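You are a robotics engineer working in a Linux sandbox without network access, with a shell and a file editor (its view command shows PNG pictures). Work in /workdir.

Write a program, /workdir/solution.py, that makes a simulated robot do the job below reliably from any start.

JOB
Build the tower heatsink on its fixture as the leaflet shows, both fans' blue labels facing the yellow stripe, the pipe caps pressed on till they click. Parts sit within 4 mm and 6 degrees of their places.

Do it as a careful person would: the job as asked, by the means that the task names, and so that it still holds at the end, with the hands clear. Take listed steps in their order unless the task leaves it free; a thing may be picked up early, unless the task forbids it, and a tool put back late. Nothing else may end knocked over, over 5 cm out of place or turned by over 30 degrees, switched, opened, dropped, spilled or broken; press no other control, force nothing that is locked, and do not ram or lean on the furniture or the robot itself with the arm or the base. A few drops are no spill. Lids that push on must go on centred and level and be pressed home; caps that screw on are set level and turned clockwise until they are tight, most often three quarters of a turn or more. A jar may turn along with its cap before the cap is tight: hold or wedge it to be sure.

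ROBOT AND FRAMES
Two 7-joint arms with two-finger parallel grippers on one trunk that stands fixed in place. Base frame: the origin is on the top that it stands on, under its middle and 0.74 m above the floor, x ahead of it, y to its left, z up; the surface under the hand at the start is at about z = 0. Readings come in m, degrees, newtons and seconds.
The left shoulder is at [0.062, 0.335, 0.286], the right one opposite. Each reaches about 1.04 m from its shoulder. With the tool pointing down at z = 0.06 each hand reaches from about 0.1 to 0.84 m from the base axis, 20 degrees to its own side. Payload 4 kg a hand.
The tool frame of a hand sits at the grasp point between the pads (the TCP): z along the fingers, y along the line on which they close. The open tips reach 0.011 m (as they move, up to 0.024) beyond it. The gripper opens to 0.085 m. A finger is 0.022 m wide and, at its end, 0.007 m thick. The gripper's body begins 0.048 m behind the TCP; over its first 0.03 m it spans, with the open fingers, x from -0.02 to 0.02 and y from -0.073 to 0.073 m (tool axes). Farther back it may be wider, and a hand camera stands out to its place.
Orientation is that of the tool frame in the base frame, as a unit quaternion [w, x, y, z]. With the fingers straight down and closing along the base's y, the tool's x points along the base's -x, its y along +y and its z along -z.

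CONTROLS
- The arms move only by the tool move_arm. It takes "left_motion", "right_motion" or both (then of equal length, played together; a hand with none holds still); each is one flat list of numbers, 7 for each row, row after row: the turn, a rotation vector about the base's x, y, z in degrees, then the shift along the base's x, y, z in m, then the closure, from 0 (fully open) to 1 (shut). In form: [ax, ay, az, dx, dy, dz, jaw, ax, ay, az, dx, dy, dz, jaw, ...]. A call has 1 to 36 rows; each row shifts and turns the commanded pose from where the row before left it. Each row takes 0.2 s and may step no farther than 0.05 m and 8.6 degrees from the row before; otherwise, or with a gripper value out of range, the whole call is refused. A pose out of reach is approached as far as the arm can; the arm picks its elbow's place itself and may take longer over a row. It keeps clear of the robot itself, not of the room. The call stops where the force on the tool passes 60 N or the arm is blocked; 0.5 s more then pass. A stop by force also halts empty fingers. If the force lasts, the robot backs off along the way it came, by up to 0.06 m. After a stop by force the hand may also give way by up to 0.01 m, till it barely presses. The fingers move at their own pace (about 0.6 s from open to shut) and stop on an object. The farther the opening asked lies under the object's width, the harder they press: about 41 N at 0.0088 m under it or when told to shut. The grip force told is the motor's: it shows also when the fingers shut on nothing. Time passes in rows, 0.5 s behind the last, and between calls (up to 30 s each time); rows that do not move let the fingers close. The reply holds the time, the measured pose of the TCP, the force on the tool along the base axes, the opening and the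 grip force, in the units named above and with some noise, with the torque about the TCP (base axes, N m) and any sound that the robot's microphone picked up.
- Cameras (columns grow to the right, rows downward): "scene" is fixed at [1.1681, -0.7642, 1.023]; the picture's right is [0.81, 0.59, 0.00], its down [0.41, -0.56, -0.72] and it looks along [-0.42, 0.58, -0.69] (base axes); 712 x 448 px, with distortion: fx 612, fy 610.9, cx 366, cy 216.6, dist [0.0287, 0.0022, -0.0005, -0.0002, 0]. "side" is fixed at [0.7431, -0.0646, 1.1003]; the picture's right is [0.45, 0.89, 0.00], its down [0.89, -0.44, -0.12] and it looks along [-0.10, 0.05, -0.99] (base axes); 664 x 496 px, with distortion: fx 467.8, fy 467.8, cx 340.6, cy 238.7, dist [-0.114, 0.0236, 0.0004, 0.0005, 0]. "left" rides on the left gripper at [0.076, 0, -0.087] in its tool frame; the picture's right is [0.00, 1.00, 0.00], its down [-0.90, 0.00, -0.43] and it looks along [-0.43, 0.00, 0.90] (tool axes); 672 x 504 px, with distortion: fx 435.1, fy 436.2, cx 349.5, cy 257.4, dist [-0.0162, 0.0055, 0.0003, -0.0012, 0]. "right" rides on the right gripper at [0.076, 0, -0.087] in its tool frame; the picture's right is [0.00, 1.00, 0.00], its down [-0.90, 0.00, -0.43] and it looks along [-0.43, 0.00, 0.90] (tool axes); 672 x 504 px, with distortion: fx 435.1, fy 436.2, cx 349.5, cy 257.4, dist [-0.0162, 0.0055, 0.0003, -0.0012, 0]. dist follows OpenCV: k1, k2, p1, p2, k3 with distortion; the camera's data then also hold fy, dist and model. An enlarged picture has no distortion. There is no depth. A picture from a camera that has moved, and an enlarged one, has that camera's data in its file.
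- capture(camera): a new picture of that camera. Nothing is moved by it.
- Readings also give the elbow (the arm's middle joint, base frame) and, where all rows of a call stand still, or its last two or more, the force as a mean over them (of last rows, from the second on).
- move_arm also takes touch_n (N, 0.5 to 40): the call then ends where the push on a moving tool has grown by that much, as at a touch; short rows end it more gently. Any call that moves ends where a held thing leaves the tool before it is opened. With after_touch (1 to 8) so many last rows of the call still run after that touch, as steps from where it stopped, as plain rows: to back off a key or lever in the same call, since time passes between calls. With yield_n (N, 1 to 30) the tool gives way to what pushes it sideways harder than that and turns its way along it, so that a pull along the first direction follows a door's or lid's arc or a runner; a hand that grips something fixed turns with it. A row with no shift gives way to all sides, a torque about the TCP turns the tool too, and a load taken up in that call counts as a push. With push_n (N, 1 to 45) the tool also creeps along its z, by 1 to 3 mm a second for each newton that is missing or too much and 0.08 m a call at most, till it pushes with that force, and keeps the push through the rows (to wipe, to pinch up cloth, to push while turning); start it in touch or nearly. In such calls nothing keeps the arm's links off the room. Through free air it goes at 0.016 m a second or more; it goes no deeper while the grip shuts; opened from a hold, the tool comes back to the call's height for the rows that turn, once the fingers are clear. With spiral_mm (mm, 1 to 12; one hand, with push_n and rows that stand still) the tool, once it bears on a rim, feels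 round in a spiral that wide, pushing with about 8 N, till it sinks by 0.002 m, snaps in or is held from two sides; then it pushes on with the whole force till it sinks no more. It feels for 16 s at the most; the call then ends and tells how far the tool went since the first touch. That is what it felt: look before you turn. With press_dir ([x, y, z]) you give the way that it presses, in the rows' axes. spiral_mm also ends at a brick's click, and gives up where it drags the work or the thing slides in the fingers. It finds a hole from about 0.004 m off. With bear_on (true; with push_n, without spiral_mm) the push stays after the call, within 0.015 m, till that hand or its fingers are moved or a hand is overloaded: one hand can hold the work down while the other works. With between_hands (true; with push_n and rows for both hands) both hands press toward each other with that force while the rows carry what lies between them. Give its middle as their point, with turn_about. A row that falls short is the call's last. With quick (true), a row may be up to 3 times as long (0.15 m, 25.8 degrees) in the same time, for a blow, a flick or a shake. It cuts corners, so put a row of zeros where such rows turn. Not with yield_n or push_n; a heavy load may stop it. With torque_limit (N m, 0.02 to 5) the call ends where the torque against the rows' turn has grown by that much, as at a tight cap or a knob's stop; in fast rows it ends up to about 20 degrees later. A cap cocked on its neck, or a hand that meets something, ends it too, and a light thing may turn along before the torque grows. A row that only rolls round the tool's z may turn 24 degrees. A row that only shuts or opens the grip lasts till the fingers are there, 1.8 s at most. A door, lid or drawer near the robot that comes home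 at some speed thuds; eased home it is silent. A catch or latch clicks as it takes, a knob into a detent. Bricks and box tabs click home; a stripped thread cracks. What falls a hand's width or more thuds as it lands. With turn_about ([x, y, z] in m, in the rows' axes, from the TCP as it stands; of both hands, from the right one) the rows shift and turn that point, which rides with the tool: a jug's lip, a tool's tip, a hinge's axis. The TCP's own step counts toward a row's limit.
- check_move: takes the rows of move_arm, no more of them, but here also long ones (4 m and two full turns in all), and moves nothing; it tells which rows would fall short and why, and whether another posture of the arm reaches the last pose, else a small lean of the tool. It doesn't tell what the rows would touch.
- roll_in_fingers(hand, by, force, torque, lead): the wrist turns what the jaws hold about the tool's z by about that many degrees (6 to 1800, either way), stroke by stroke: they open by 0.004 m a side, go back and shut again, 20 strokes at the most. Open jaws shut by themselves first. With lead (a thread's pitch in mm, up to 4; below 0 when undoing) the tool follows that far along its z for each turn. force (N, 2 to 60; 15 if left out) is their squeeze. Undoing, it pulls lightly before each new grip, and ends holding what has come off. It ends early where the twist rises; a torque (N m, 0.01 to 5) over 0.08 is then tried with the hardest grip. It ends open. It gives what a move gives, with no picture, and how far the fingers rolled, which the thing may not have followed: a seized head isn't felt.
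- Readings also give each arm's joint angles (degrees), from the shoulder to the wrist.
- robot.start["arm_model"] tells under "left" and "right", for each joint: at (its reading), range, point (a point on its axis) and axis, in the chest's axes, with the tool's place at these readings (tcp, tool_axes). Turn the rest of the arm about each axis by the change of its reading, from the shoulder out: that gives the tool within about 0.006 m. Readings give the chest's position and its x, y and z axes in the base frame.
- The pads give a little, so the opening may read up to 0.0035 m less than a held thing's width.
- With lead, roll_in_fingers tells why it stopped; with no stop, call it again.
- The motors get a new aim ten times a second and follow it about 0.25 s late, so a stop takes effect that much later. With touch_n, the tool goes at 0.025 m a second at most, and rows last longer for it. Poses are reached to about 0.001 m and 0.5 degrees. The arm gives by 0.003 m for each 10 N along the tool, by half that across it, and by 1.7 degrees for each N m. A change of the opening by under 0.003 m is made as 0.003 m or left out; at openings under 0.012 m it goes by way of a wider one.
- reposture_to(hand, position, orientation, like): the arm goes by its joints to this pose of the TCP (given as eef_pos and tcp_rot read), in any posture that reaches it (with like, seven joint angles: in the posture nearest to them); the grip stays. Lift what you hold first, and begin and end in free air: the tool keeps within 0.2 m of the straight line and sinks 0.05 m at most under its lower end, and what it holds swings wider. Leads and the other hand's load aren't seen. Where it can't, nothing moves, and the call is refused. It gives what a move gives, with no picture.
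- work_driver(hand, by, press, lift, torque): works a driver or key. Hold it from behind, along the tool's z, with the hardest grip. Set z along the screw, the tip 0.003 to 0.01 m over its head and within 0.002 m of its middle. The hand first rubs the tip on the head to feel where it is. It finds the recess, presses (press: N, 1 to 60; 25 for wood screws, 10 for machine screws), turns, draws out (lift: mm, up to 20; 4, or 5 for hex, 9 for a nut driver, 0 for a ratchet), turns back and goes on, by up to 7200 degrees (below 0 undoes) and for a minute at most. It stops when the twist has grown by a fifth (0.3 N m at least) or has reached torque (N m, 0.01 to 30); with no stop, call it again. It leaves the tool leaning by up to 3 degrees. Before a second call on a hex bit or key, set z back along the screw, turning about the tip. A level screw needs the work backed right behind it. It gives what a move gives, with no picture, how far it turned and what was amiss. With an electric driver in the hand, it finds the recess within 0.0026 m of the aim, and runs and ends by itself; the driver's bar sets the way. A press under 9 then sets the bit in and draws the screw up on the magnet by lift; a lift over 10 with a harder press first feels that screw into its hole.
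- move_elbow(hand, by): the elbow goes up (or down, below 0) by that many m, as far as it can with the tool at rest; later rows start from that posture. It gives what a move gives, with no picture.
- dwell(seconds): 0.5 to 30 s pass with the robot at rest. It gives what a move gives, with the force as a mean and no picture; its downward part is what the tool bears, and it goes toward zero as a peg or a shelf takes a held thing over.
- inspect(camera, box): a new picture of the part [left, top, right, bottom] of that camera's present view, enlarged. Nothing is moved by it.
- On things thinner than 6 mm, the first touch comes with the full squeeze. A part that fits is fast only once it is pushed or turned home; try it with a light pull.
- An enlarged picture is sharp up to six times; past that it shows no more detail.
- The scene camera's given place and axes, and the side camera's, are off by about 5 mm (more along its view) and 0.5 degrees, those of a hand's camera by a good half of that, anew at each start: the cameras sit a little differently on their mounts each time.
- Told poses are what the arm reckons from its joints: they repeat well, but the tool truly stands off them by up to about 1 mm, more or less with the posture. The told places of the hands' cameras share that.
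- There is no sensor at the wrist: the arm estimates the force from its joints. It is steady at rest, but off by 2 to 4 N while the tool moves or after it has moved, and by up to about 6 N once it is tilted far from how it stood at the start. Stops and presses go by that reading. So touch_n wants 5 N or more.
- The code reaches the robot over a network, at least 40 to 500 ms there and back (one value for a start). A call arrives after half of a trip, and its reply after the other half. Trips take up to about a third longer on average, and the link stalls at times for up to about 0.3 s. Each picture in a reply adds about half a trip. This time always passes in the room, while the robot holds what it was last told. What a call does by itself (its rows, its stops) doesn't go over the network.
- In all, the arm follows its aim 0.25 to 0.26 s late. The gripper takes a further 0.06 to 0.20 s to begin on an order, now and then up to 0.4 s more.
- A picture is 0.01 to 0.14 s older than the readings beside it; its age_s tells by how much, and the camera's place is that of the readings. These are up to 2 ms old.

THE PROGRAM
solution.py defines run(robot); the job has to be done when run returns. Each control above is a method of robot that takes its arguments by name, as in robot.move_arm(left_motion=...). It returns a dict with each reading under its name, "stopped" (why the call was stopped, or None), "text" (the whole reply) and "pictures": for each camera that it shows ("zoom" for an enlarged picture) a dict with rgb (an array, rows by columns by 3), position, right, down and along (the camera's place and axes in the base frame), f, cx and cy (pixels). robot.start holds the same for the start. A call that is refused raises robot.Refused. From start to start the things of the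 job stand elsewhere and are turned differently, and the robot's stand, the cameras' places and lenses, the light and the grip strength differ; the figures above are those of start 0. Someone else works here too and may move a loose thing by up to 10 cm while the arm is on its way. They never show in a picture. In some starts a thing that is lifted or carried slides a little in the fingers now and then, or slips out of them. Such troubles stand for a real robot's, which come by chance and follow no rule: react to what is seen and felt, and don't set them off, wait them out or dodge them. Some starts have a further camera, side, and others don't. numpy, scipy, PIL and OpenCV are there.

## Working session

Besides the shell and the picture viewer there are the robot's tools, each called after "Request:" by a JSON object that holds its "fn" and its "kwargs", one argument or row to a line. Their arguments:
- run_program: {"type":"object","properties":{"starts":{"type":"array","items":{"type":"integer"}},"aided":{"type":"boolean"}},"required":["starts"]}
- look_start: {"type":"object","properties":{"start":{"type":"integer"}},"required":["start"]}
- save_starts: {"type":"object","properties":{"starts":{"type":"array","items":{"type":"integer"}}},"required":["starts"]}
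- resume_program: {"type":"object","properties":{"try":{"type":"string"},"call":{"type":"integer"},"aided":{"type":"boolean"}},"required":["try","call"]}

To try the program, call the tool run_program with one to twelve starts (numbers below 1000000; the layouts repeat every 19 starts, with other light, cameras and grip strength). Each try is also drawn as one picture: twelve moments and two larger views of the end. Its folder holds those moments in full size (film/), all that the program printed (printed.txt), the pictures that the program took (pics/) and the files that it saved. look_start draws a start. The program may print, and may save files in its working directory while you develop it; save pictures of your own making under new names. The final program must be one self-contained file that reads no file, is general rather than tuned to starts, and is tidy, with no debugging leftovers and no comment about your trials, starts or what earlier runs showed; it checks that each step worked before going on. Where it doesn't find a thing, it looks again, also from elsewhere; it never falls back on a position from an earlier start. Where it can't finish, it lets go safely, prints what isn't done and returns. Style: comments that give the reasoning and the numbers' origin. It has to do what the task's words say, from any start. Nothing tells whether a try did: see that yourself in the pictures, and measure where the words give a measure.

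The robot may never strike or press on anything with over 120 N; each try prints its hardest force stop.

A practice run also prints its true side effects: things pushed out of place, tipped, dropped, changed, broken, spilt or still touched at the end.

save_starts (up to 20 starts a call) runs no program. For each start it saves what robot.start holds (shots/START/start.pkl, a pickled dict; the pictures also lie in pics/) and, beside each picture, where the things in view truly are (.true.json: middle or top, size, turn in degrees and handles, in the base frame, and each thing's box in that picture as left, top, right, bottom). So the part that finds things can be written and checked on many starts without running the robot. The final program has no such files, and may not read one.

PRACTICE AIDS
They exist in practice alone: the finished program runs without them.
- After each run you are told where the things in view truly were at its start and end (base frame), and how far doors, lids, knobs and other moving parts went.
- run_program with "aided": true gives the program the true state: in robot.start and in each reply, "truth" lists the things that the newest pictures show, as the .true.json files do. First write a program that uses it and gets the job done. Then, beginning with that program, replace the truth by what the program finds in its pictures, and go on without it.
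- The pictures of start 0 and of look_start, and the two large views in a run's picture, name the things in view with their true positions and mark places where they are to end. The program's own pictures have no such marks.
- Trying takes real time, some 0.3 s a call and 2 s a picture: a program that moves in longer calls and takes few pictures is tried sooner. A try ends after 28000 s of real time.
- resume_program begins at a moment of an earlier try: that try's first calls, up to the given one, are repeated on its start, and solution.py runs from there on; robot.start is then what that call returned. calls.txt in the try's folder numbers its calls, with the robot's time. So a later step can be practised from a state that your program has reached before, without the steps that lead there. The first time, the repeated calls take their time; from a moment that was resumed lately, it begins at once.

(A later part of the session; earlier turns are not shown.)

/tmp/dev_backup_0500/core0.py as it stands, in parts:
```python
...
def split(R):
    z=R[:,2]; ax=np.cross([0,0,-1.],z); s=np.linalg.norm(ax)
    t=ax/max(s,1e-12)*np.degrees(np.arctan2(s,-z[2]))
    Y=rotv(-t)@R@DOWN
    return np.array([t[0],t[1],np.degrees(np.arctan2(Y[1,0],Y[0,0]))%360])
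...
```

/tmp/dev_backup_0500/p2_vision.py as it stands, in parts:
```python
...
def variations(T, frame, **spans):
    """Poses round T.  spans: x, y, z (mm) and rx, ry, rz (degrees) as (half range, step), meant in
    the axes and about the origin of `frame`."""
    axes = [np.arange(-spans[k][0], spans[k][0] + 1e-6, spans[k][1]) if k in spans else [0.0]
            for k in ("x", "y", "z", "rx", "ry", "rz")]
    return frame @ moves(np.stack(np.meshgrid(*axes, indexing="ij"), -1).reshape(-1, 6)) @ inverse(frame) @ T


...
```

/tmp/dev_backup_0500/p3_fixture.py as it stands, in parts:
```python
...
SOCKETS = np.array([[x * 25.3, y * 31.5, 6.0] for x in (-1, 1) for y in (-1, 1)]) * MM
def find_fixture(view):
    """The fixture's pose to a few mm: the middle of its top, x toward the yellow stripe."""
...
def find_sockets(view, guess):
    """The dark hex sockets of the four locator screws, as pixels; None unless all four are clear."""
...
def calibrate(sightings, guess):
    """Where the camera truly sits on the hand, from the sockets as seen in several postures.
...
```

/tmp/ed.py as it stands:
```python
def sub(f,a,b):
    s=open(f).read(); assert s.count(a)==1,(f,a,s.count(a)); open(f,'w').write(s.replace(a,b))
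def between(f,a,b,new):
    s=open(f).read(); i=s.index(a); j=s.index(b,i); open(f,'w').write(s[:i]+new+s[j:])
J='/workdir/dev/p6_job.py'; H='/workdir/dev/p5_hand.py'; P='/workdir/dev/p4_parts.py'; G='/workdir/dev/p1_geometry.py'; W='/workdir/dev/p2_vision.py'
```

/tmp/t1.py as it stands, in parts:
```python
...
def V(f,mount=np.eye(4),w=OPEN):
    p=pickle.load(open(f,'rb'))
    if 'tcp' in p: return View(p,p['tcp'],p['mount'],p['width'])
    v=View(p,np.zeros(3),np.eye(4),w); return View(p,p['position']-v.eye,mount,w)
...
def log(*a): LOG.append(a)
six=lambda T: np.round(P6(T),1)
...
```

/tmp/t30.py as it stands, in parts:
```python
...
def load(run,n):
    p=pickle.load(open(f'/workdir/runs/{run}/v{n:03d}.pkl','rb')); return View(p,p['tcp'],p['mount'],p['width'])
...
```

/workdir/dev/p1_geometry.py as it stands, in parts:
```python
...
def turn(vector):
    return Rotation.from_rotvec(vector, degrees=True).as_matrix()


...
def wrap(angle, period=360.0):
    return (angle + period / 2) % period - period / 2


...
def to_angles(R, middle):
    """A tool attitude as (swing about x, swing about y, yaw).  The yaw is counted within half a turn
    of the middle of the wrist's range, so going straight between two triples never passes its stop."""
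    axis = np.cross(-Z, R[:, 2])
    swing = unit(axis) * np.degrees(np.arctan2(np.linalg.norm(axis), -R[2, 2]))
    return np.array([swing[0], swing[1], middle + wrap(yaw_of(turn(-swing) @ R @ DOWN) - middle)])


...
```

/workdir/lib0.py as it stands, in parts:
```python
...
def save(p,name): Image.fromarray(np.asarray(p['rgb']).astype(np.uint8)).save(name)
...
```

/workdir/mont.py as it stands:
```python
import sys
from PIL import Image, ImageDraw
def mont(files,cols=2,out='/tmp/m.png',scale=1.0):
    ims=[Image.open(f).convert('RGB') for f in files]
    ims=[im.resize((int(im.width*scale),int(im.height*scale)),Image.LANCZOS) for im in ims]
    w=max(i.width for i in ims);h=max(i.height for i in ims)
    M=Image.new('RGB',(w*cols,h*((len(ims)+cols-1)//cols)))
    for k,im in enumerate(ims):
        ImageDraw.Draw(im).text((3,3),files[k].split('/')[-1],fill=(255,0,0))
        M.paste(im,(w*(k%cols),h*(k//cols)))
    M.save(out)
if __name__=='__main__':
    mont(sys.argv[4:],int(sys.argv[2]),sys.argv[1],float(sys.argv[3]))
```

```bash
cd /workdir && python3 - <<'EOF'
exec(open('/tmp/ed.py').read())
F='/workdir/dev/p3_fixture.py'
between(F,'''    grey = view.rgb.mean(-1)
    darkness''','''    points = SOCKETS @''','''    # How much darker a spot is than everything on a ring round it.  That leaves out edges and shadows.
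    grey, reach = ndimage.gaussian_filter(view.rgb.mean(-1), radius / 3), int(2 * radius) + 1
    around = np.abs(np.hypot(*np.mgrid[-reach:reach + 1, -reach:reach + 1]) - 1.9 * radius) < 0.5
    darkness = np.maximum(ndimage.minimum_filter(grey, footprint=around) - grey, 0)
    # The camera's error is in the guess, and it adds to that once more when the hand is turned round.
    poses = variations(guess, guess, x=(21, 0.6), y=(21, 0.6), z=(6, 3), rz=(2, 1))
''')
EOF
cat > /tmp/c166e.py <<'EOF'
exec(open('/tmp/t1.py').read())
import re
runs=[d for d in sorted(glob.glob('runs/*_start*')) if os.path.exists(d+'/v013.pkl') and os.path.exists(d+'/log.txt') and 'cal left' in open(d+'/log.txt').read()]
seen={}
for d in runs: seen[d.split('start')[1]]=d
for d in list(seen.values())[::-1][int(sys.argv[1])::2]:
    fs=sorted(glob.glob(d+'/v0*.pkl')); fx=find_fixture(V(fs[0])); out=[d[5:]]
    cal=[l for l in open(d+'/log.txt') if l.startswith('cal')]
    nl=sum('left' in l for l in cal); t=time.time()
    for h,group in (('left',fs[1:7]),('right',fs[1+6*nl:7+6*nl])):
        s=[(v,find_sockets(v,fx)) for v in map(V,group)]; s=[x for x in s if x[1] is not None]
        m,fx,e=calibrate(s,fx)
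        old=np.array([float(x) for x in re.findall(r'-?\d+\.?\d*',[l for l in cal if h in l][0])])
        out+=[len(s),'%.2f'%e,'diff %.1f'%np.abs(np.concatenate([six(m),six(fx)])-old[1:13]).max()]
        if '166' in d: out+=[six(m),six(fx)]
    print(*out,'%.0fs'%(time.time()-t),flush=True)
EOF
(timeout 550 python3 /tmp/c166e.py 0 > /tmp/a0.txt & timeout 550 python3 /tmp/c166e.py 1 > /tmp/a1.txt; wait); cat /tmp/a0.txt /tmp/a1.txt
```

```text
090_start166 6 0.10 diff 15.8 [ 2.7 -3.9 -1.2  0.2  0.6 -0.1] [500.7   0.4  17.8   0.    0.    0.2] 6 0.10 diff 1.9 [-0.3 -2.6 -2.9 -0.  -0.1  0.3] [499.8  -0.1  18.3   0.    0.    0. ] 2s
060_start156 6 0.05 diff 0.0 6 0.21 diff 0.0 1s
055_start146 6 0.32 diff 0.0 6 0.06 diff 0.0 1s
055_start144 6 0.06 diff 0.0 6 0.09 diff 0.0 1s
055_start142 6 0.09 diff 0.0 6 0.09 diff 0.0 1s
055_start140 6 0.06 diff 0.0 6 0.06 diff 0.0 1s
055_start138 6 0.09 diff 0.0 6 0.11 diff 0.0 2s
055_start136 6 0.09 diff 0.0 6 0.21 diff 0.0 1s
047_start134 6 0.09 diff 0.0 6 0.06 diff 0.0 1s
047_start132 6 0.09 diff 0.0 6 0.08 diff 0.0 1s
047_start130 6 0.14 diff 0.0 6 0.08 diff 0.0 1s
081_start128 6 0.08 diff 0.0 6 0.10 diff 0.0 1s
081_start126 6 0.11 diff 0.0 6 0.06 diff 0.0 1s
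081_start124 6 0.05 diff 0.0 6 0.08 diff 0.0 1s
081_start122 6 0.08 diff 0.0 6 0.08 diff 0.0 2s
081_start120 6 0.09 diff 0.0 6 0.10 diff 0.0 1s
075_start118 6 0.09 diff 0.0 6 0.08 diff 0.0 1s
075_start116 6 0.07 diff 0.0 6 0.09 diff 0.0 1s
075_start114 6 0.09 diff 0.0 6 0.06 diff 0.0 1s
075_start112 6 0.08 diff 0.0 6 0.05 diff 0.0 1s
027_start18 6 0.09 diff 0.0 6 0.06 diff 0.0 1s
065_start110 6 0.21 diff 0.0 6 0.11 diff 0.0 1s
065_start108 6 0.11 diff 0.0 6 0.08 diff 0.0 1s
065_start106 6 0.08 diff 0.0 6 0.19 diff 0.0 1s
065_start104 6 0.14 diff 0.0 6 0.06 diff 0.0 1s
065_start102 6 0.12 diff 0.0 6 0.11 diff 0.0 1s
026_start14 6 0.15 diff 0.0 6 0.12 diff 0.0 1s
038_start7 6 0.08 diff 0.0 6 0.13 diff 0.0 1s
026_start5 6 0.07 diff 0.0 6 0.08 diff 0.0 1s
034_start2 6 0.09 diff 0.0 6 0.04 diff 0.0 1s
038_start11 6 0.09 diff 0.0 6 0.08 diff 0.0 1s
026_start1 6 0.15 diff 0.0 6 0.12 diff 0.0 1s
013_start8 6 0.14 diff 0.0 6 0.14 diff 0.0 1s
034_start16 6 0.07 diff 0.0 6 0.08 diff 0.0 1s
060_start157 6 0.07 diff 0.0 6 0.13 diff 0.0 1s
060_start147 6 0.06 diff 0.0 6 0.08 diff 0.0 1s
055_start145 6 0.12 diff 0.0 6 0.07 diff 0.0 1s
055_start143 6 0.11 diff 0.0 6 0.10 diff 0.0 1s
055_start141 6 0.07 diff 0.0 6 0.04 diff 0.0 1s
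055_start139 6 0.10 diff 0.0 6 0.11 diff 0.0 1s
055_start137 6 0.10 diff 0.0 6 0.12 diff 0.0 1s
055_start135 6 0.12 diff 0.0 6 0.31 diff 0.0 1s
047_start133 6 0.09 diff 0.0 6 0.09 diff 0.0 1s
047_start131 6 0.12 diff 0.0 6 0.07 diff 0.0 1s
047_start129 6 0.15 diff 0.0 6 0.08 diff 0.0 1s
081_start127 6 0.08 diff 0.0 6 0.07 diff 0.0 1s
081_start125 6 0.06 diff 0.0 6 0.07 diff 0.0 1s
081_start123 6 0.06 diff 0.0 6 0.11 diff 0.0 1s
081_start121 6 0.13 diff 0.0 6 0.12 diff 0.0 1s
081_start119 6 0.06 diff 0.0 6 0.08 diff 0.0 1s
075_start117 6 0.08 diff 0.0 6 0.08 diff 0.0 2s
075_start115 6 0.07 diff 0.0 6 0.11 diff 0.0 1s
075_start113 6 0.08 diff 0.0 6 0.19 diff 0.0 1s
075_start111 6 0.07 diff 0.0 6 0.15 diff 0.0 1s
027_start17 6 0.12 diff 0.0 6 0.09 diff 0.0 1s
065_start109 6 0.06 diff 0.0 6 0.13 diff 0.0 1s
065_start107 6 0.10 diff 0.0 6 0.08 diff 0.0 1s
065_start105 6 0.12 diff 0.0 6 0.10 diff 0.0 1s
065_start103 6 0.08 diff 0.0 6 0.12 diff 0.0 1s
065_start101 6 0.12 diff 0.0 6 0.07 diff 0.0 1s
041_start9 6 0.13 diff 0.0 6 0.10 diff 0.0 1s
016_start6 6 0.06 diff 0.0 6 0.51 diff 0.0 1s
040_start4 6 0.11 diff 0.0 6 0.08 diff 0.0 1s
016_start13 6 0.05 diff 0.0 6 0.09 diff 0.0 2s
014_start10 6 0.08 diff 0.0 6 0.08 diff 0.0 1s
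014_start0 6 0.12 diff 0.0 6 0.05 diff 0.0 1s
041_start3 6 0.05 diff 0.0 6 0.08 diff 0.0 1s
```

View /workdir/runs/088_start160/film.png

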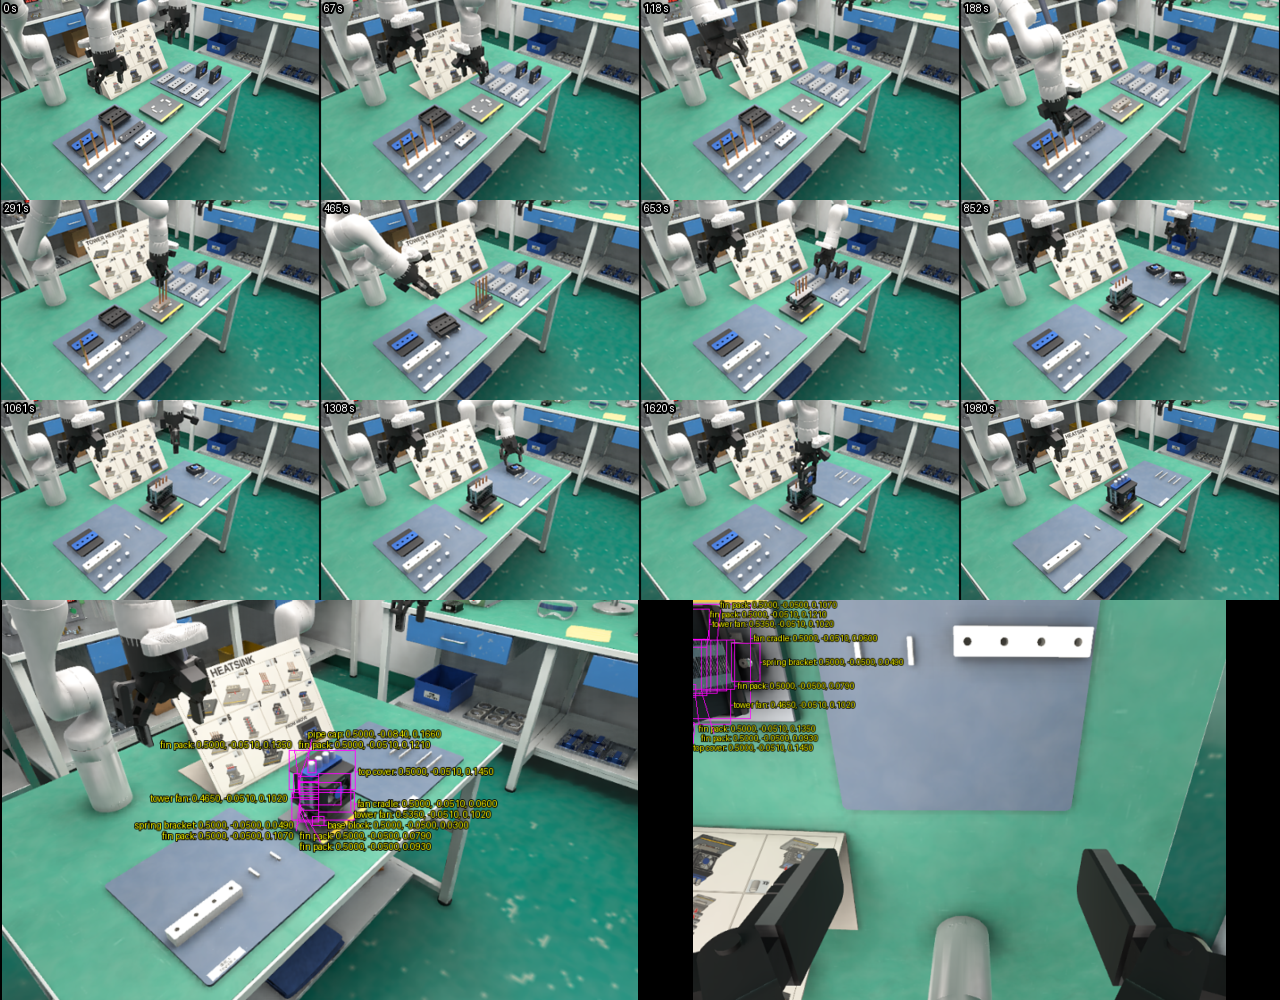

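```bash
cd /workdir && ls runs/088_start160/film; ls runs/088_start160/pics | grep png | wc -l; cat runs/088_start160/printed.txt; grep -v -E "move_arm$|inspect$" runs/088_start160/calls.txt | tr '\n' ';' | cut -c1-2500
```

```text
00_0s.png
01_67s.png
02_118s.png
03_188s.png
04_291s.png
05_465s.png
06_653s.png
07_852s.png
08_1061s.png
09_1308s.png
10_1620s.png
11_1980s.png
170
Setback: the fan slipped out of the fingers
Setback: the fan slipped out of the fingers
Setback: the fan had to be set down for a better grip
Setback: the fingers did not close on the fan
Setback: the left arm was held up (out of reach)
Setback: the fan slipped out of the fingers
Setback: the left arm was held up (out of reach)
Setback: the fan had to be set down for a better grip
The heatsink is built.
3 10.8 s reposture_to;6 22.7 s reposture_to;8 27.0 s capture;28 73.3 s reposture_to;48 118.7 s capture;69 169.5 s capture;81 198.3 s capture;100 238.4 s capture;120 280.4 s capture;139 321.5 s capture;149 343.5 s capture;154 362.0 s capture;161 374.9 s capture;172 406.0 s capture;188 457.6 s capture;211 518.1 s reposture_to;213 521.1 s capture;317 780.8 s capture;331 809.6 s capture;345 838.3 s capture;374 931.7 s capture;377 942.1 s reposture_to;413 1031.5 s capture;450 1134.4 s reposture_to;452 1137.2 s capture;454 1143.7 s reposture_to;486 1250.7 s reposture_to;488 1253.7 s capture;511 1335.6 s reposture_to;513 1338.7 s capture;545 1449.3 s reposture_to;547 1452.3 s capture;579 1562.8 s capture;612 1646.4 s reposture_to;614 1649.4 s capture;637 1704.3 s capture;769 1980.3 s reposture_to;
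```

```bash
cd /workdir && for d in runs/*_start*; do [ -f $d/printed.txt ] || continue; grep -q "def inject\|DROP" $d/solution.py && continue; grep -q "def restored" $d/solution.py && continue; n=$(grep -c "slipped" $d/printed.txt); [ $n -gt 0 ] && echo "$d $(grep -o 'the [a-z ]* slipped' $d/printed.txt | sed 's/the //;s/ slipped//' | tr '\n' ',') $(tail -1 $d/printed.txt | cut -c1-60)"; done; echo; for d in runs/*_start*; do grep -q "def inject\|DROP\|def restored" $d/solution.py || echo $d; done | wc -l
```

```text
runs/015_start16 heat pipe,heat pipe, Not finished: no loose heat pipe was found.  Not built in: h
runs/015_start2 spring bracket, The heatsink is built.
runs/027_start101 heat pipe, The heatsink is built.
runs/027_start102 fin pack, Not finished: no loose fin pack was found that could be take
runs/027_start104 fan, The heatsink is built.
runs/027_start106 top cover, Not finished: no loose top cover was found that could be tak
runs/027_start109 fan cradle,fin pack, Not finished: no loose fin pack was found that could be take
runs/027_start110 fan cradle,top cover, Not finished: no loose top cover was found that could be tak
runs/044_start119 base block, Not finished: no loose base block was found that could be ta
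runs/047_start123 heat pipe,fin pack, The heatsink is built.
runs/047_start130 fan, The heatsink is built.
runs/047_start132 fin pack, The heatsink is built.
runs/047_start133 fin pack, The heatsink is built.
runs/047_start134 heat pipe, The heatsink is built.
runs/055_start135 fin pack,fan, The heatsink is built.
runs/055_start137 spring bracket,fan cradle,fan cradle, The heatsink is built.
runs/059_start147 heat pipe,heat pipe, Not finished: no loose heat pipe was found that could be tak
runs/059_start150 fin pack, The heatsink is built.
runs/059_start152 heat pipe, The heatsink is built.
runs/059_start157 fan cradle, Not finished: no loose pipe cap was found that could be take
runs/059_start158 top cover, The heatsink is built.
runs/088_start160 fan,fan,fan, The heatsink is built.
runs/088_start169 fan, The heatsink is built.

115
```

```bash
cd /workdir/runs/088_start160/pics && ls *.png | tr '\n' ' ' | cut -c1100-; echo; sed -n '410,582p' ../calls.txt | awk '{printf "%s:%s%s ", $1, $2, ($4=="move_arm"?"":substr($4,1,3))}'
```

```text
t.png 397_zoom.png 398_zoom.png 402_zoom.png 404_zoom.png 406_zoom.png 409_zoom.png 426_left.png 431_zoom.png 434_zoom.png 436_zoom.png 439_zoom.png 443_zoom.png 446_zoom.png 453_zoom.png 465_zoom.png 467_left.png 469_zoom.png 470_zoom.png 471_zoom.png 472_zoom.png 473_zoom.png 474_zoom.png 475_zoom.png 476_zoom.png 479_zoom.png 481_zoom.png 485_zoom.png 487_zoom.png 489_zoom.png 493_zoom.png 508_left.png 512_zoom.png 513_zoom.png 516_zoom.png 518_zoom.png 520_zoom.png 527_zoom.png 546_left.png 548_zoom.png 551_zoom.png 553_zoom.png 555_zoom.png 560_zoom.png 572_left.png 574_zoom.png 575_zoom.png 578_zoom.png 580_zoom.png 582_zoom.png 589_zoom.png 607_left.png 609_zoom.png 613_zoom.png 615_zoom.png 617_zoom.png 621_zoom.png 641_left.png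 644_zoom.png 646_zoom.png 648_zoom.png 650_zoom.png 653_zoom.png 660_zoom.png 673_zoom.png 677_right.png 680_zoom.png 682_zoom.png 690_zoom.png 698_zoom.png 700_right.png 704_zoom.png 706_zoom.png 713_zoom.png 734_zoom.png 737_zoom.png 739_zoom.png 745_zoom.png 765_zoom.png 768_zoom.png 770_zoom.png 777_zoom.png 797_zoom.png 800_zoom.png 802_zoom.png 809_zoom.png 831_zoom.png 

410:1027.1 411:1027.3ins 412:1031.3 413:1031.5cap 414:1037.8 415:1038.0ins 416:1039.1ins 417:1040.0ins 418:1041.0ins 419:1042.0ins 420:1043.0ins 421:1043.9ins 422:1044.9ins 423:1046.6 424:1053.0 425:1053.2ins 426:1056.8 427:1057.0ins 428:1060.6 429:1067.9 430:1068.1ins 431:1073.6 432:1073.8ins 433:1079.5 434:1079.8ins 435:1091.8 436:1101.0 437:1108.2 438:1108.4ins 439:1109.6 440:1110.5 441:1111.7 442:1112.9 443:1114.2 444:1115.2 445:1117.3 446:1119.4 447:1122.9 448:1124.4 449:1126.1 450:1134.4rep 451:1137.0 452:1137.2cap 453:1141.4 454:1143.7rep 455:1146.2 456:1146.4ins 457:1147.5ins 458:1149.2 459:1155.4 460:1155.6ins 461:1161.1 462:1161.3ins 463:1166.7 464:1166.9ins 465:1179.2 466:1187.0 467:1192.7 468:1195.2 469:1199.7 470:1199.9ins 471:1201.5 472:1204.0 473:1206.0 474:1207.7 475:1213.3 476:1214.3 477:1215.4 478:1220.5 479:1227.8 480:1231.9 481:1233.7 482:1236.2 483:1239.5 484:1241.1 485:1242.8 486:1250.7rep 487:1253.4 488:1253.7cap 489:1258.6 490:1258.8ins 491:1260.5 492:1266.8 493:1267.0ins 494:1272.5 495:1272.7ins 496:1278.1 497:1278.4ins 498:1290.5 499:1300.4 500:1308.4 501:1308.6ins 502:1309.8 503:1310.9 504:1312.8 505:1316.2 506:1318.1 507:1320.1 508:1323.6 509:1325.8 510:1327.5 511:1335.6rep 512:1338.3 513:1338.7cap 514:1343.6 515:1343.9ins 516:1344.9ins 517:1346.6 518:1352.9 519:1353.1ins 520:1358.6 521:1358.8ins 522:1364.3 523:1364.5ins 524:1376.9 525:1385.0 526:1390.9 527:1393.3 528:1397.8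 529:1398.0ins 530:1399.6 531:1402.3 532:1404.0 533:1405.7 534:1411.4 535:1412.3 536:1413.4 537:1418.6 538:1425.9 539:1430.5 540:1432.3 541:1434.8 542:1438.1 543:1439.6 544:1441.3 545:1449.3rep 546:1452.0 547:1452.3cap 548:1457.2 549:1457.4ins 550:1459.2 551:1465.5 552:1465.7ins 553:1471.1 554:1471.3ins 555:1476.8 556:1477.0ins 557:1489.2 558:1498.9 559:1507.0 560:1507.2ins 561:1508.4 562:1510.3 563:1511.4 564:1512.7 565:1515.8 566:1517.7 567:1519.4 568:1528.0 569:1530.8 570:1538.7 571:1539.8 572:1544.6 573:1546.3 574:1548.9 575:1552.2 576:1553.7 577:1561.6 578:1562.6 579:1562.8cap 580:1565.2 581:1571.5 582:1571.7ins 
```

```bash
cd /workdir/runs/088_start160/pics && python3 /workdir/mont.py /tmp/o.png 7 0.42 426_left.png 453_zoom.png 465_zoom.png 467_left.png 479_zoom.png 485_zoom.png 487_zoom.png 489_zoom.png 493_zoom.png 508_left.png 512_zoom.png 516_zoom.png 520_zoom.png 527_zoom.png 546_left.png 548_zoom.png 551_zoom.png 560_zoom.png 572_left.png 578_zoom.png 589_zoom.png 607_left.png 613_zoom.png 621_zoom.png 641_left.png 646_zoom.png 653_zoom.png 660_zoom.png; sed -n '/def lay_ready/,/def measure_load/p' /workdir/dev/p6_job.py | head -20; for n in 493 527 560 589 621; do cat ${n}_zoom.json; echo; done
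```

```text
    def lay_ready(self, hand):
        """Sets the held part down where there is room for its proper grip: on the bench between the
        fixture and the leaflet, but the thin bracket jutting out over the fixture's corner."""
        load, kind, (lean, spin) = hand.load, hand.load.kind, hand.load.grip.then
        rest = pose(rotation=turn(X * -lean * hand.side) @ attitude(hand.inward + spin * hand.side)) @ load.held
        corners = np.array([[x, y, z] for x in (-1, 1) for y in (-1, 1) for z in (-1, 0)]) * [*kind.half, kind.height]
        corners = apply(rest, corners)
        if lean:
            load.hang = np.linalg.norm(corners, axis=1).max()
        rest = shifted(rest, -np.array([*corners.mean(0)[:2], corners[:, 2].min()]))
        spots = [[-0.146, aside * hand.side, -FIXTURE_TOP] for aside in (0, 0.04, 0.08)]
        if kind is BRACKET:
            spots = [[-0.055, 0.062 * hand.side, 0]]
        places = [self.tower[hand] @ shifted(rest, spot) for spot in spots]
        self.set_down(hand, min(places, key=lambda place: self.overlap(place @ inverse(load.held), load.grip.opening)))

    def pick(self, kind, lost):
        """Takes a loose part with the hand on whose side it is; gives that hand."""
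        home, other = (self.left, self.right) if kind in (FIN, FAN) else (self.right, self.left)
        for state, seen, sure in self.candidates(kind, home, other, lost):
{"position": [0.3137, 0.3644, 0.1166], "right": [0.3603, 0.9316, 0.0483], "down": [0.5696, -0.2607, 0.7795], "along": [0.7387, -0.2533, -0.6246], "f": 584.3, "cx": 348.7, "cy": 233.7, "age_s": 0.107}
{"position": [0.3491, 0.3482, 0.1427], "right": [0.3624, 0.931, 0.0452], "down": [0.7808, -0.3297, 0.5306], "along": [0.5088, -0.157, -0.8464], "f": 546.3, "cx": 342.6, "cy": 216.6, "age_s": 0.113}
{"position": [0.3144, 0.3662, 0.1056], "right": [0.3606, 0.9318, 0.0407], "down": [0.5697, -0.2546, 0.7813], "along": [0.7385, -0.2587, -0.6228], "f": 560.0, "cx": 348.7, "cy": 202.1, "age_s": 0.116}
{"position": [0.3537, 0.3361, 0.1419], "right": [0.3357, 0.94, 0.0604], "down": [0.7787, -0.313, 0.5438], "along": [0.53, -0.1355, -0.8371], "f": 551.5, "cx": 344.6, "cy": 214.3, "age_s": 0.094}
{"position": [0.32, 0.3526, 0.1074], "right": [0.3343, 0.9414, 0.0452], "down": [0.5652, -0.2387, 0.7897], "along": [0.7541, -0.2385, -0.6119], "f": 566.7, "cx": 347.5, "cy": 210.0, "age_s": 0.108}
```

View /tmp/o.png

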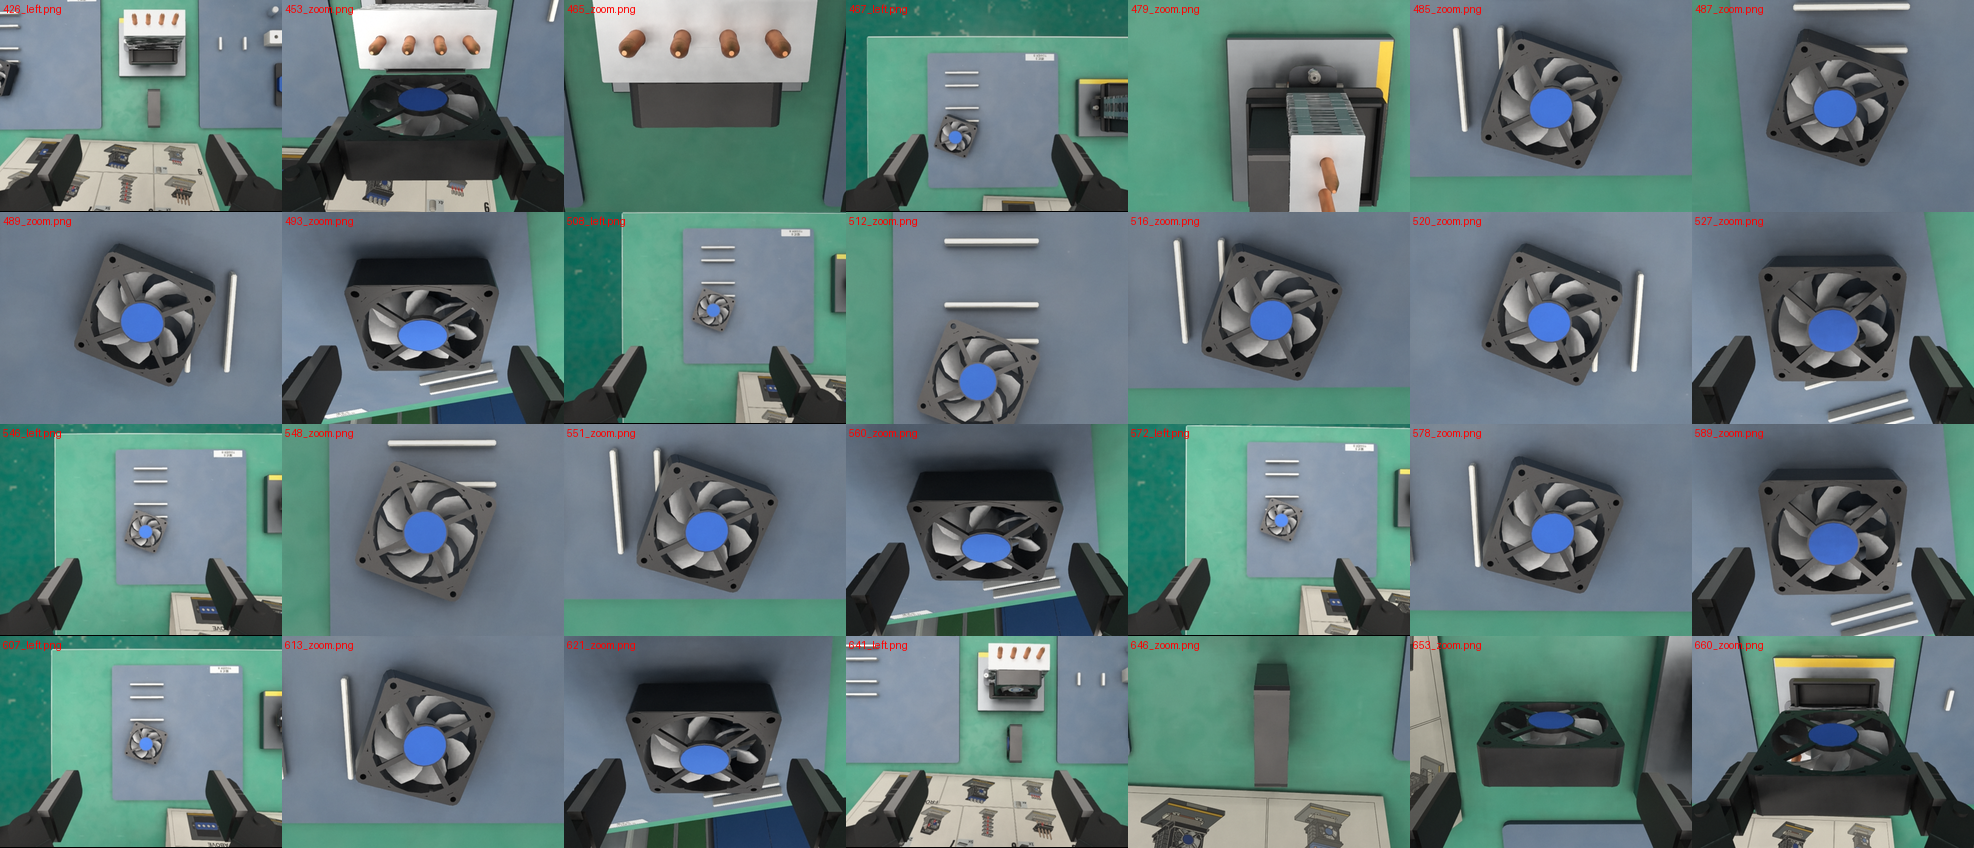

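```bash
cd /workdir && cat > /tmp/wrist.py <<'EOF'
exec(open('/tmp/t1.py').read())
import re
s=pickle.load(open('shots/166/start.pkl','rb')); M=s['arm_model']
print(M['left'].keys() if isinstance(M['left'],dict) else type(M['left']))
print(M['left'])
EOF
python3 /tmp/wrist.py; grep -n "middle" dev/p*.py | grep -v "^dev/p2"
```

```text
dict_keys(['at', 'range', 'point', 'axis', 'slides', 'tcp', 'tool_axes'])
{'at': [-1.18, 18.01, -36.41, 85.72, 10.84, 79.75, 144.24], 'range': [[-175.0, 175.0], [-126.0, 126.0], [-175.0, 175.0], [2.0, 145.0], [-175.0, 175.0], [-117.0, 117.0], [-175.0, 175.0]], 'point': [[0.06, 0.33, -0.1283], [0.0599, 0.3354, 0.0], [0.1248, 0.3431, 0.2001], [0.1863, 0.3392, 0.4013], [0.3492, 0.2141, 0.3656], [0.4337, 0.153, 0.3468], [0.4339, 0.153, 0.1794]], 'axis': [[0.0, 0.0, -1.0], [-0.0206, 0.9998, 0.0], [0.3091, 0.0064, 0.951], [0.5477, 0.8163, -0.1835], [0.7984, -0.5755, -0.1771], [0.585, 0.811, 0.0016], [0.0016, 0.0009, -1.0]], 'slides': [False, False, False, False, False, False, False], 'tcp': [0.4341, 0.1531, 0.0373], 'tool_axes': [[-1.0, 0.0007, -0.0016], [0.0007, 1.0, 0.0009], [0.0016, 0.0009, -1.0]]}
dev/p1_geometry.py:77:def to_angles(R, middle):
dev/p1_geometry.py:79:    of the middle of the wrist's range, so going straight between two triples never passes its stop."""
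dev/p1_geometry.py:82:    return np.array([swing[0], swing[1], middle + wrap(yaw_of(turn(-swing) @ R @ DOWN) - middle)])
dev/p3_fixture.py:12:    """The fixture's pose to a few mm: the middle of its top, x toward the yellow stripe."""
dev/p4_parts.py:4:# A part's frame has its origin in the middle of its top, y along its row of holes and z up; a
dev/p4_parts.py:115:    it; depth: fingertips below its frame; offset: fingertips from its middle toward the hand's own
dev/p5_hand.py:29:        self.inward = 180 - 90 * self.side          # the yaw with the camera toward the bench's middle
dev/p5_hand.py:30:        self.middle = 180 - 25 * self.side          # the wrist's mid-range when reaching to the fixture
dev/p5_hand.py:56:        first, last = to_angles(start[:3, :3], self.middle), to_angles(end[:3, :3], self.middle)
dev/p5_hand.py:169:        """Aside and out of the other arm's way, elbow up and wrist in the middle of its range."""
dev/p6_job.py:191:            middle = apply(named, [0.0125, 0, -0.04])
dev/p6_job.py:192:            if self.room([middle])[0] < 0.01:       # this face is against the fins, so the other one has to tell
dev/p6_job.py:195:            view = hand.look_from(middle, named[:3, :3] @ attitude(180, -15), 0.28, 0.06)
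```

```bash
cd /workdir && cat > /tmp/wrist.py <<'EOF'
exec(open('/tmp/t1.py').read())
import re
s=pickle.load(open('shots/166/start.pkl','rb')); M=s['arm_model']
def fk(m,q):
    R=np.array(m['tool_axes']).T
    for k in range(6,-1,-1): R=turn(np.array(m['axis'][k])*(q[k]-m['at'][k]))@R
    return R
rows={'l':set(),'r':set()}
for f in glob.glob('runs/0[4-8]*/log.txt'):
    for l in open(f):
        m=re.match(r'\s+mv (\w) \S+ \[(.*?)\].* q \[(.*?)\]',l)
        if m: rows[m[1]].add(tuple(np.round(np.array(m[2].split(),float)/20)*20)+tuple(int(round(int(x)/6)*6) for x in m[3].split()))
from PIL import Image, ImageDraw
I=Image.new('RGB',(1600,800),'white'); D=ImageDraw.Draw(I)
for n,(h,side) in enumerate((('l',1),('r',-1))):
    r=np.array(list(rows[h])); m=M['left' if h=='l' else 'right']
    Rs=[fk(m,q) for q in r[:,3:]]; a=np.array([to_angles(R,180) for R in Rs])
    az=np.degrees(np.arctan2(r[:,1]-335*side,r[:,0]-62)); tilt=np.hypot(a[:,0],a[:,1])
    mid=180+wrap(a[:,2]+r[:,9]-180)
    ok=tilt<45
    print(h,len(r),np.polyfit(az[ok],mid[ok],1),np.percentile(mid[ok]-180-az[ok],[1,5,25,50,75,95,99]),np.percentile(mid[ok]-180+25*side,[1,5,25,50,75,95,99]),np.percentile(r[:,9],[0,.1,1,50,99,99.9,100]))
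    for x,y,t,j in zip(az,mid,tilt,r[:,9]):
        c=(255,0,0) if abs(j)>165 else (0,0,0) if t<10 else (0,0,255) if t<45 else (0,180,0)
        D.ellipse([n*800+400+x*4-1,400-(y-180)*3-1,n*800+400+x*4+1,400-(y-180)*3+1],fill=c)
    D.line([n*800,400,n*800+800,400],fill='grey'); D.line([n*800+400,0,n*800+400,800],fill='grey'); D.line([n*800,700,n*800+800,100],fill='orange')
I.save('/tmp/o.png')
EOF
python3 /tmp/wrist.py
```

```text
l 4950 [  1.38 198.88] [-36.97 -19.39  -2.22   8.28  20.35  44.09  64.95] [-59.38 -37.86 -10.99   7.01  32.01  58.98  80.64] [-162. -162. -138.   42.  150.  174.  174.]
r 7680 [  2.25 159.3 ] [-206.45 -191.16 -125.87   71.55  111.89  172.11  182.17] [-204.31 -199.   -124.6    91.15  121.06  149.02  154.07] [-174. -156. -132.   54.  162.  174.  174.]
```

View /tmp/o.png

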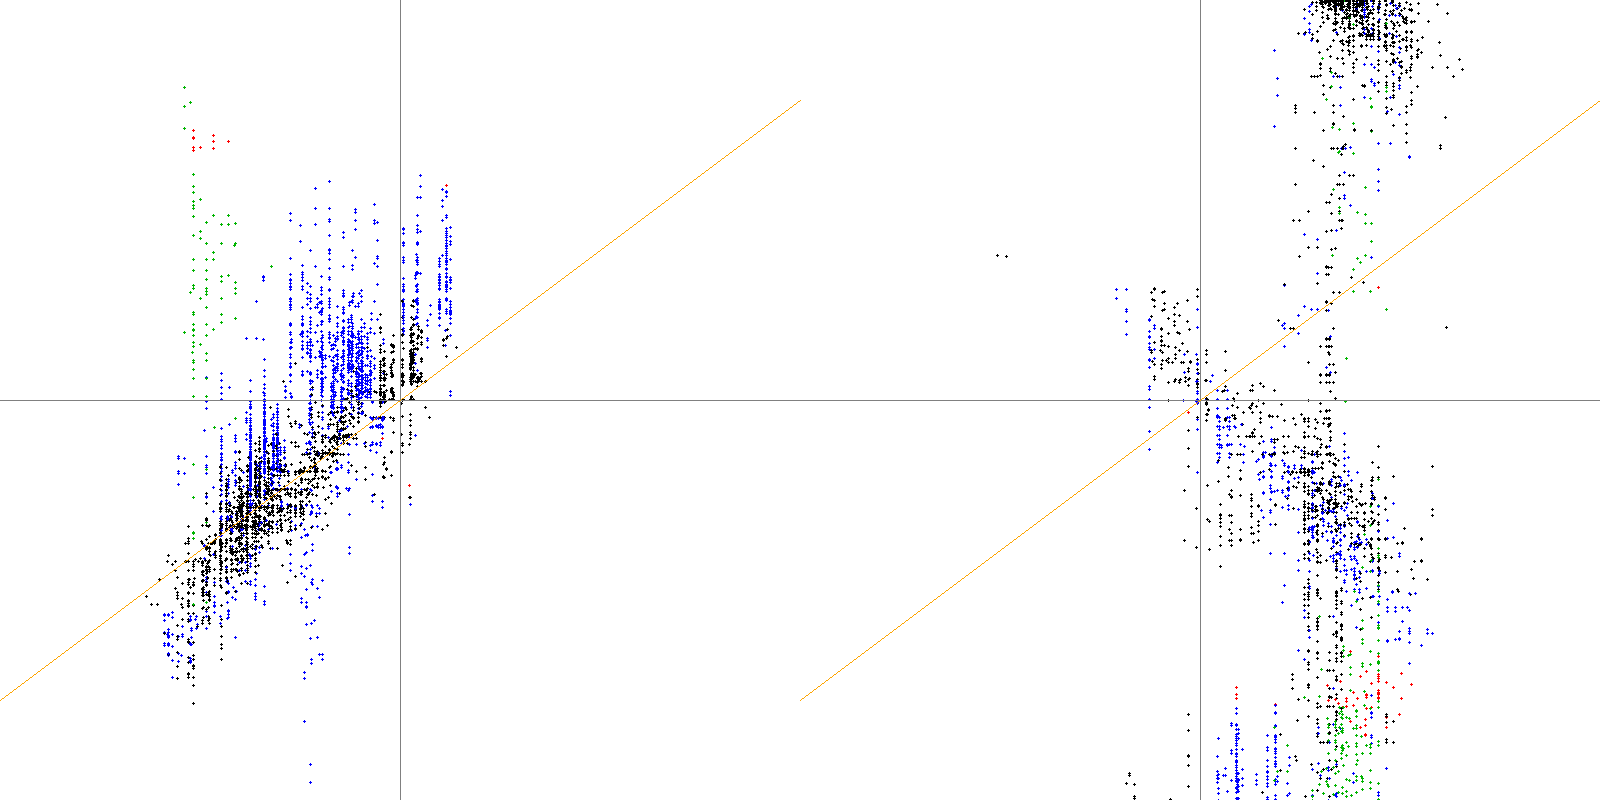

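```bash
cd /workdir && sed -i 's/mid=180+wrap(a\[:,2\]+r\[:,9\]-180)/print(m["axis"][6]); mid=180+wrap(a[:,2]+side*r[:,9]-180)/' /tmp/wrist.py && python3 /tmp/wrist.py
```

```text
[0.0016, 0.0009, -1.0]
l 4950 [  1.38 198.88] [-36.97 -19.39  -2.22   8.28  20.35  44.09  64.95] [-59.38 -37.86 -10.99   7.01  32.01  58.98  80.64] [-162. -162. -138.   42.  150.  174.  174.]
[-0.0006, 0.0005, 1.0]
r 7680 [  0.99 174.73] [-88.42 -55.91  -8.77   0.65   7.09  21.5   33.68] [-93.66 -62.84 -25.54  -0.2   14.76  33.43  48.91] [-174. -156. -132.   54.  162.  174.  174.]
```

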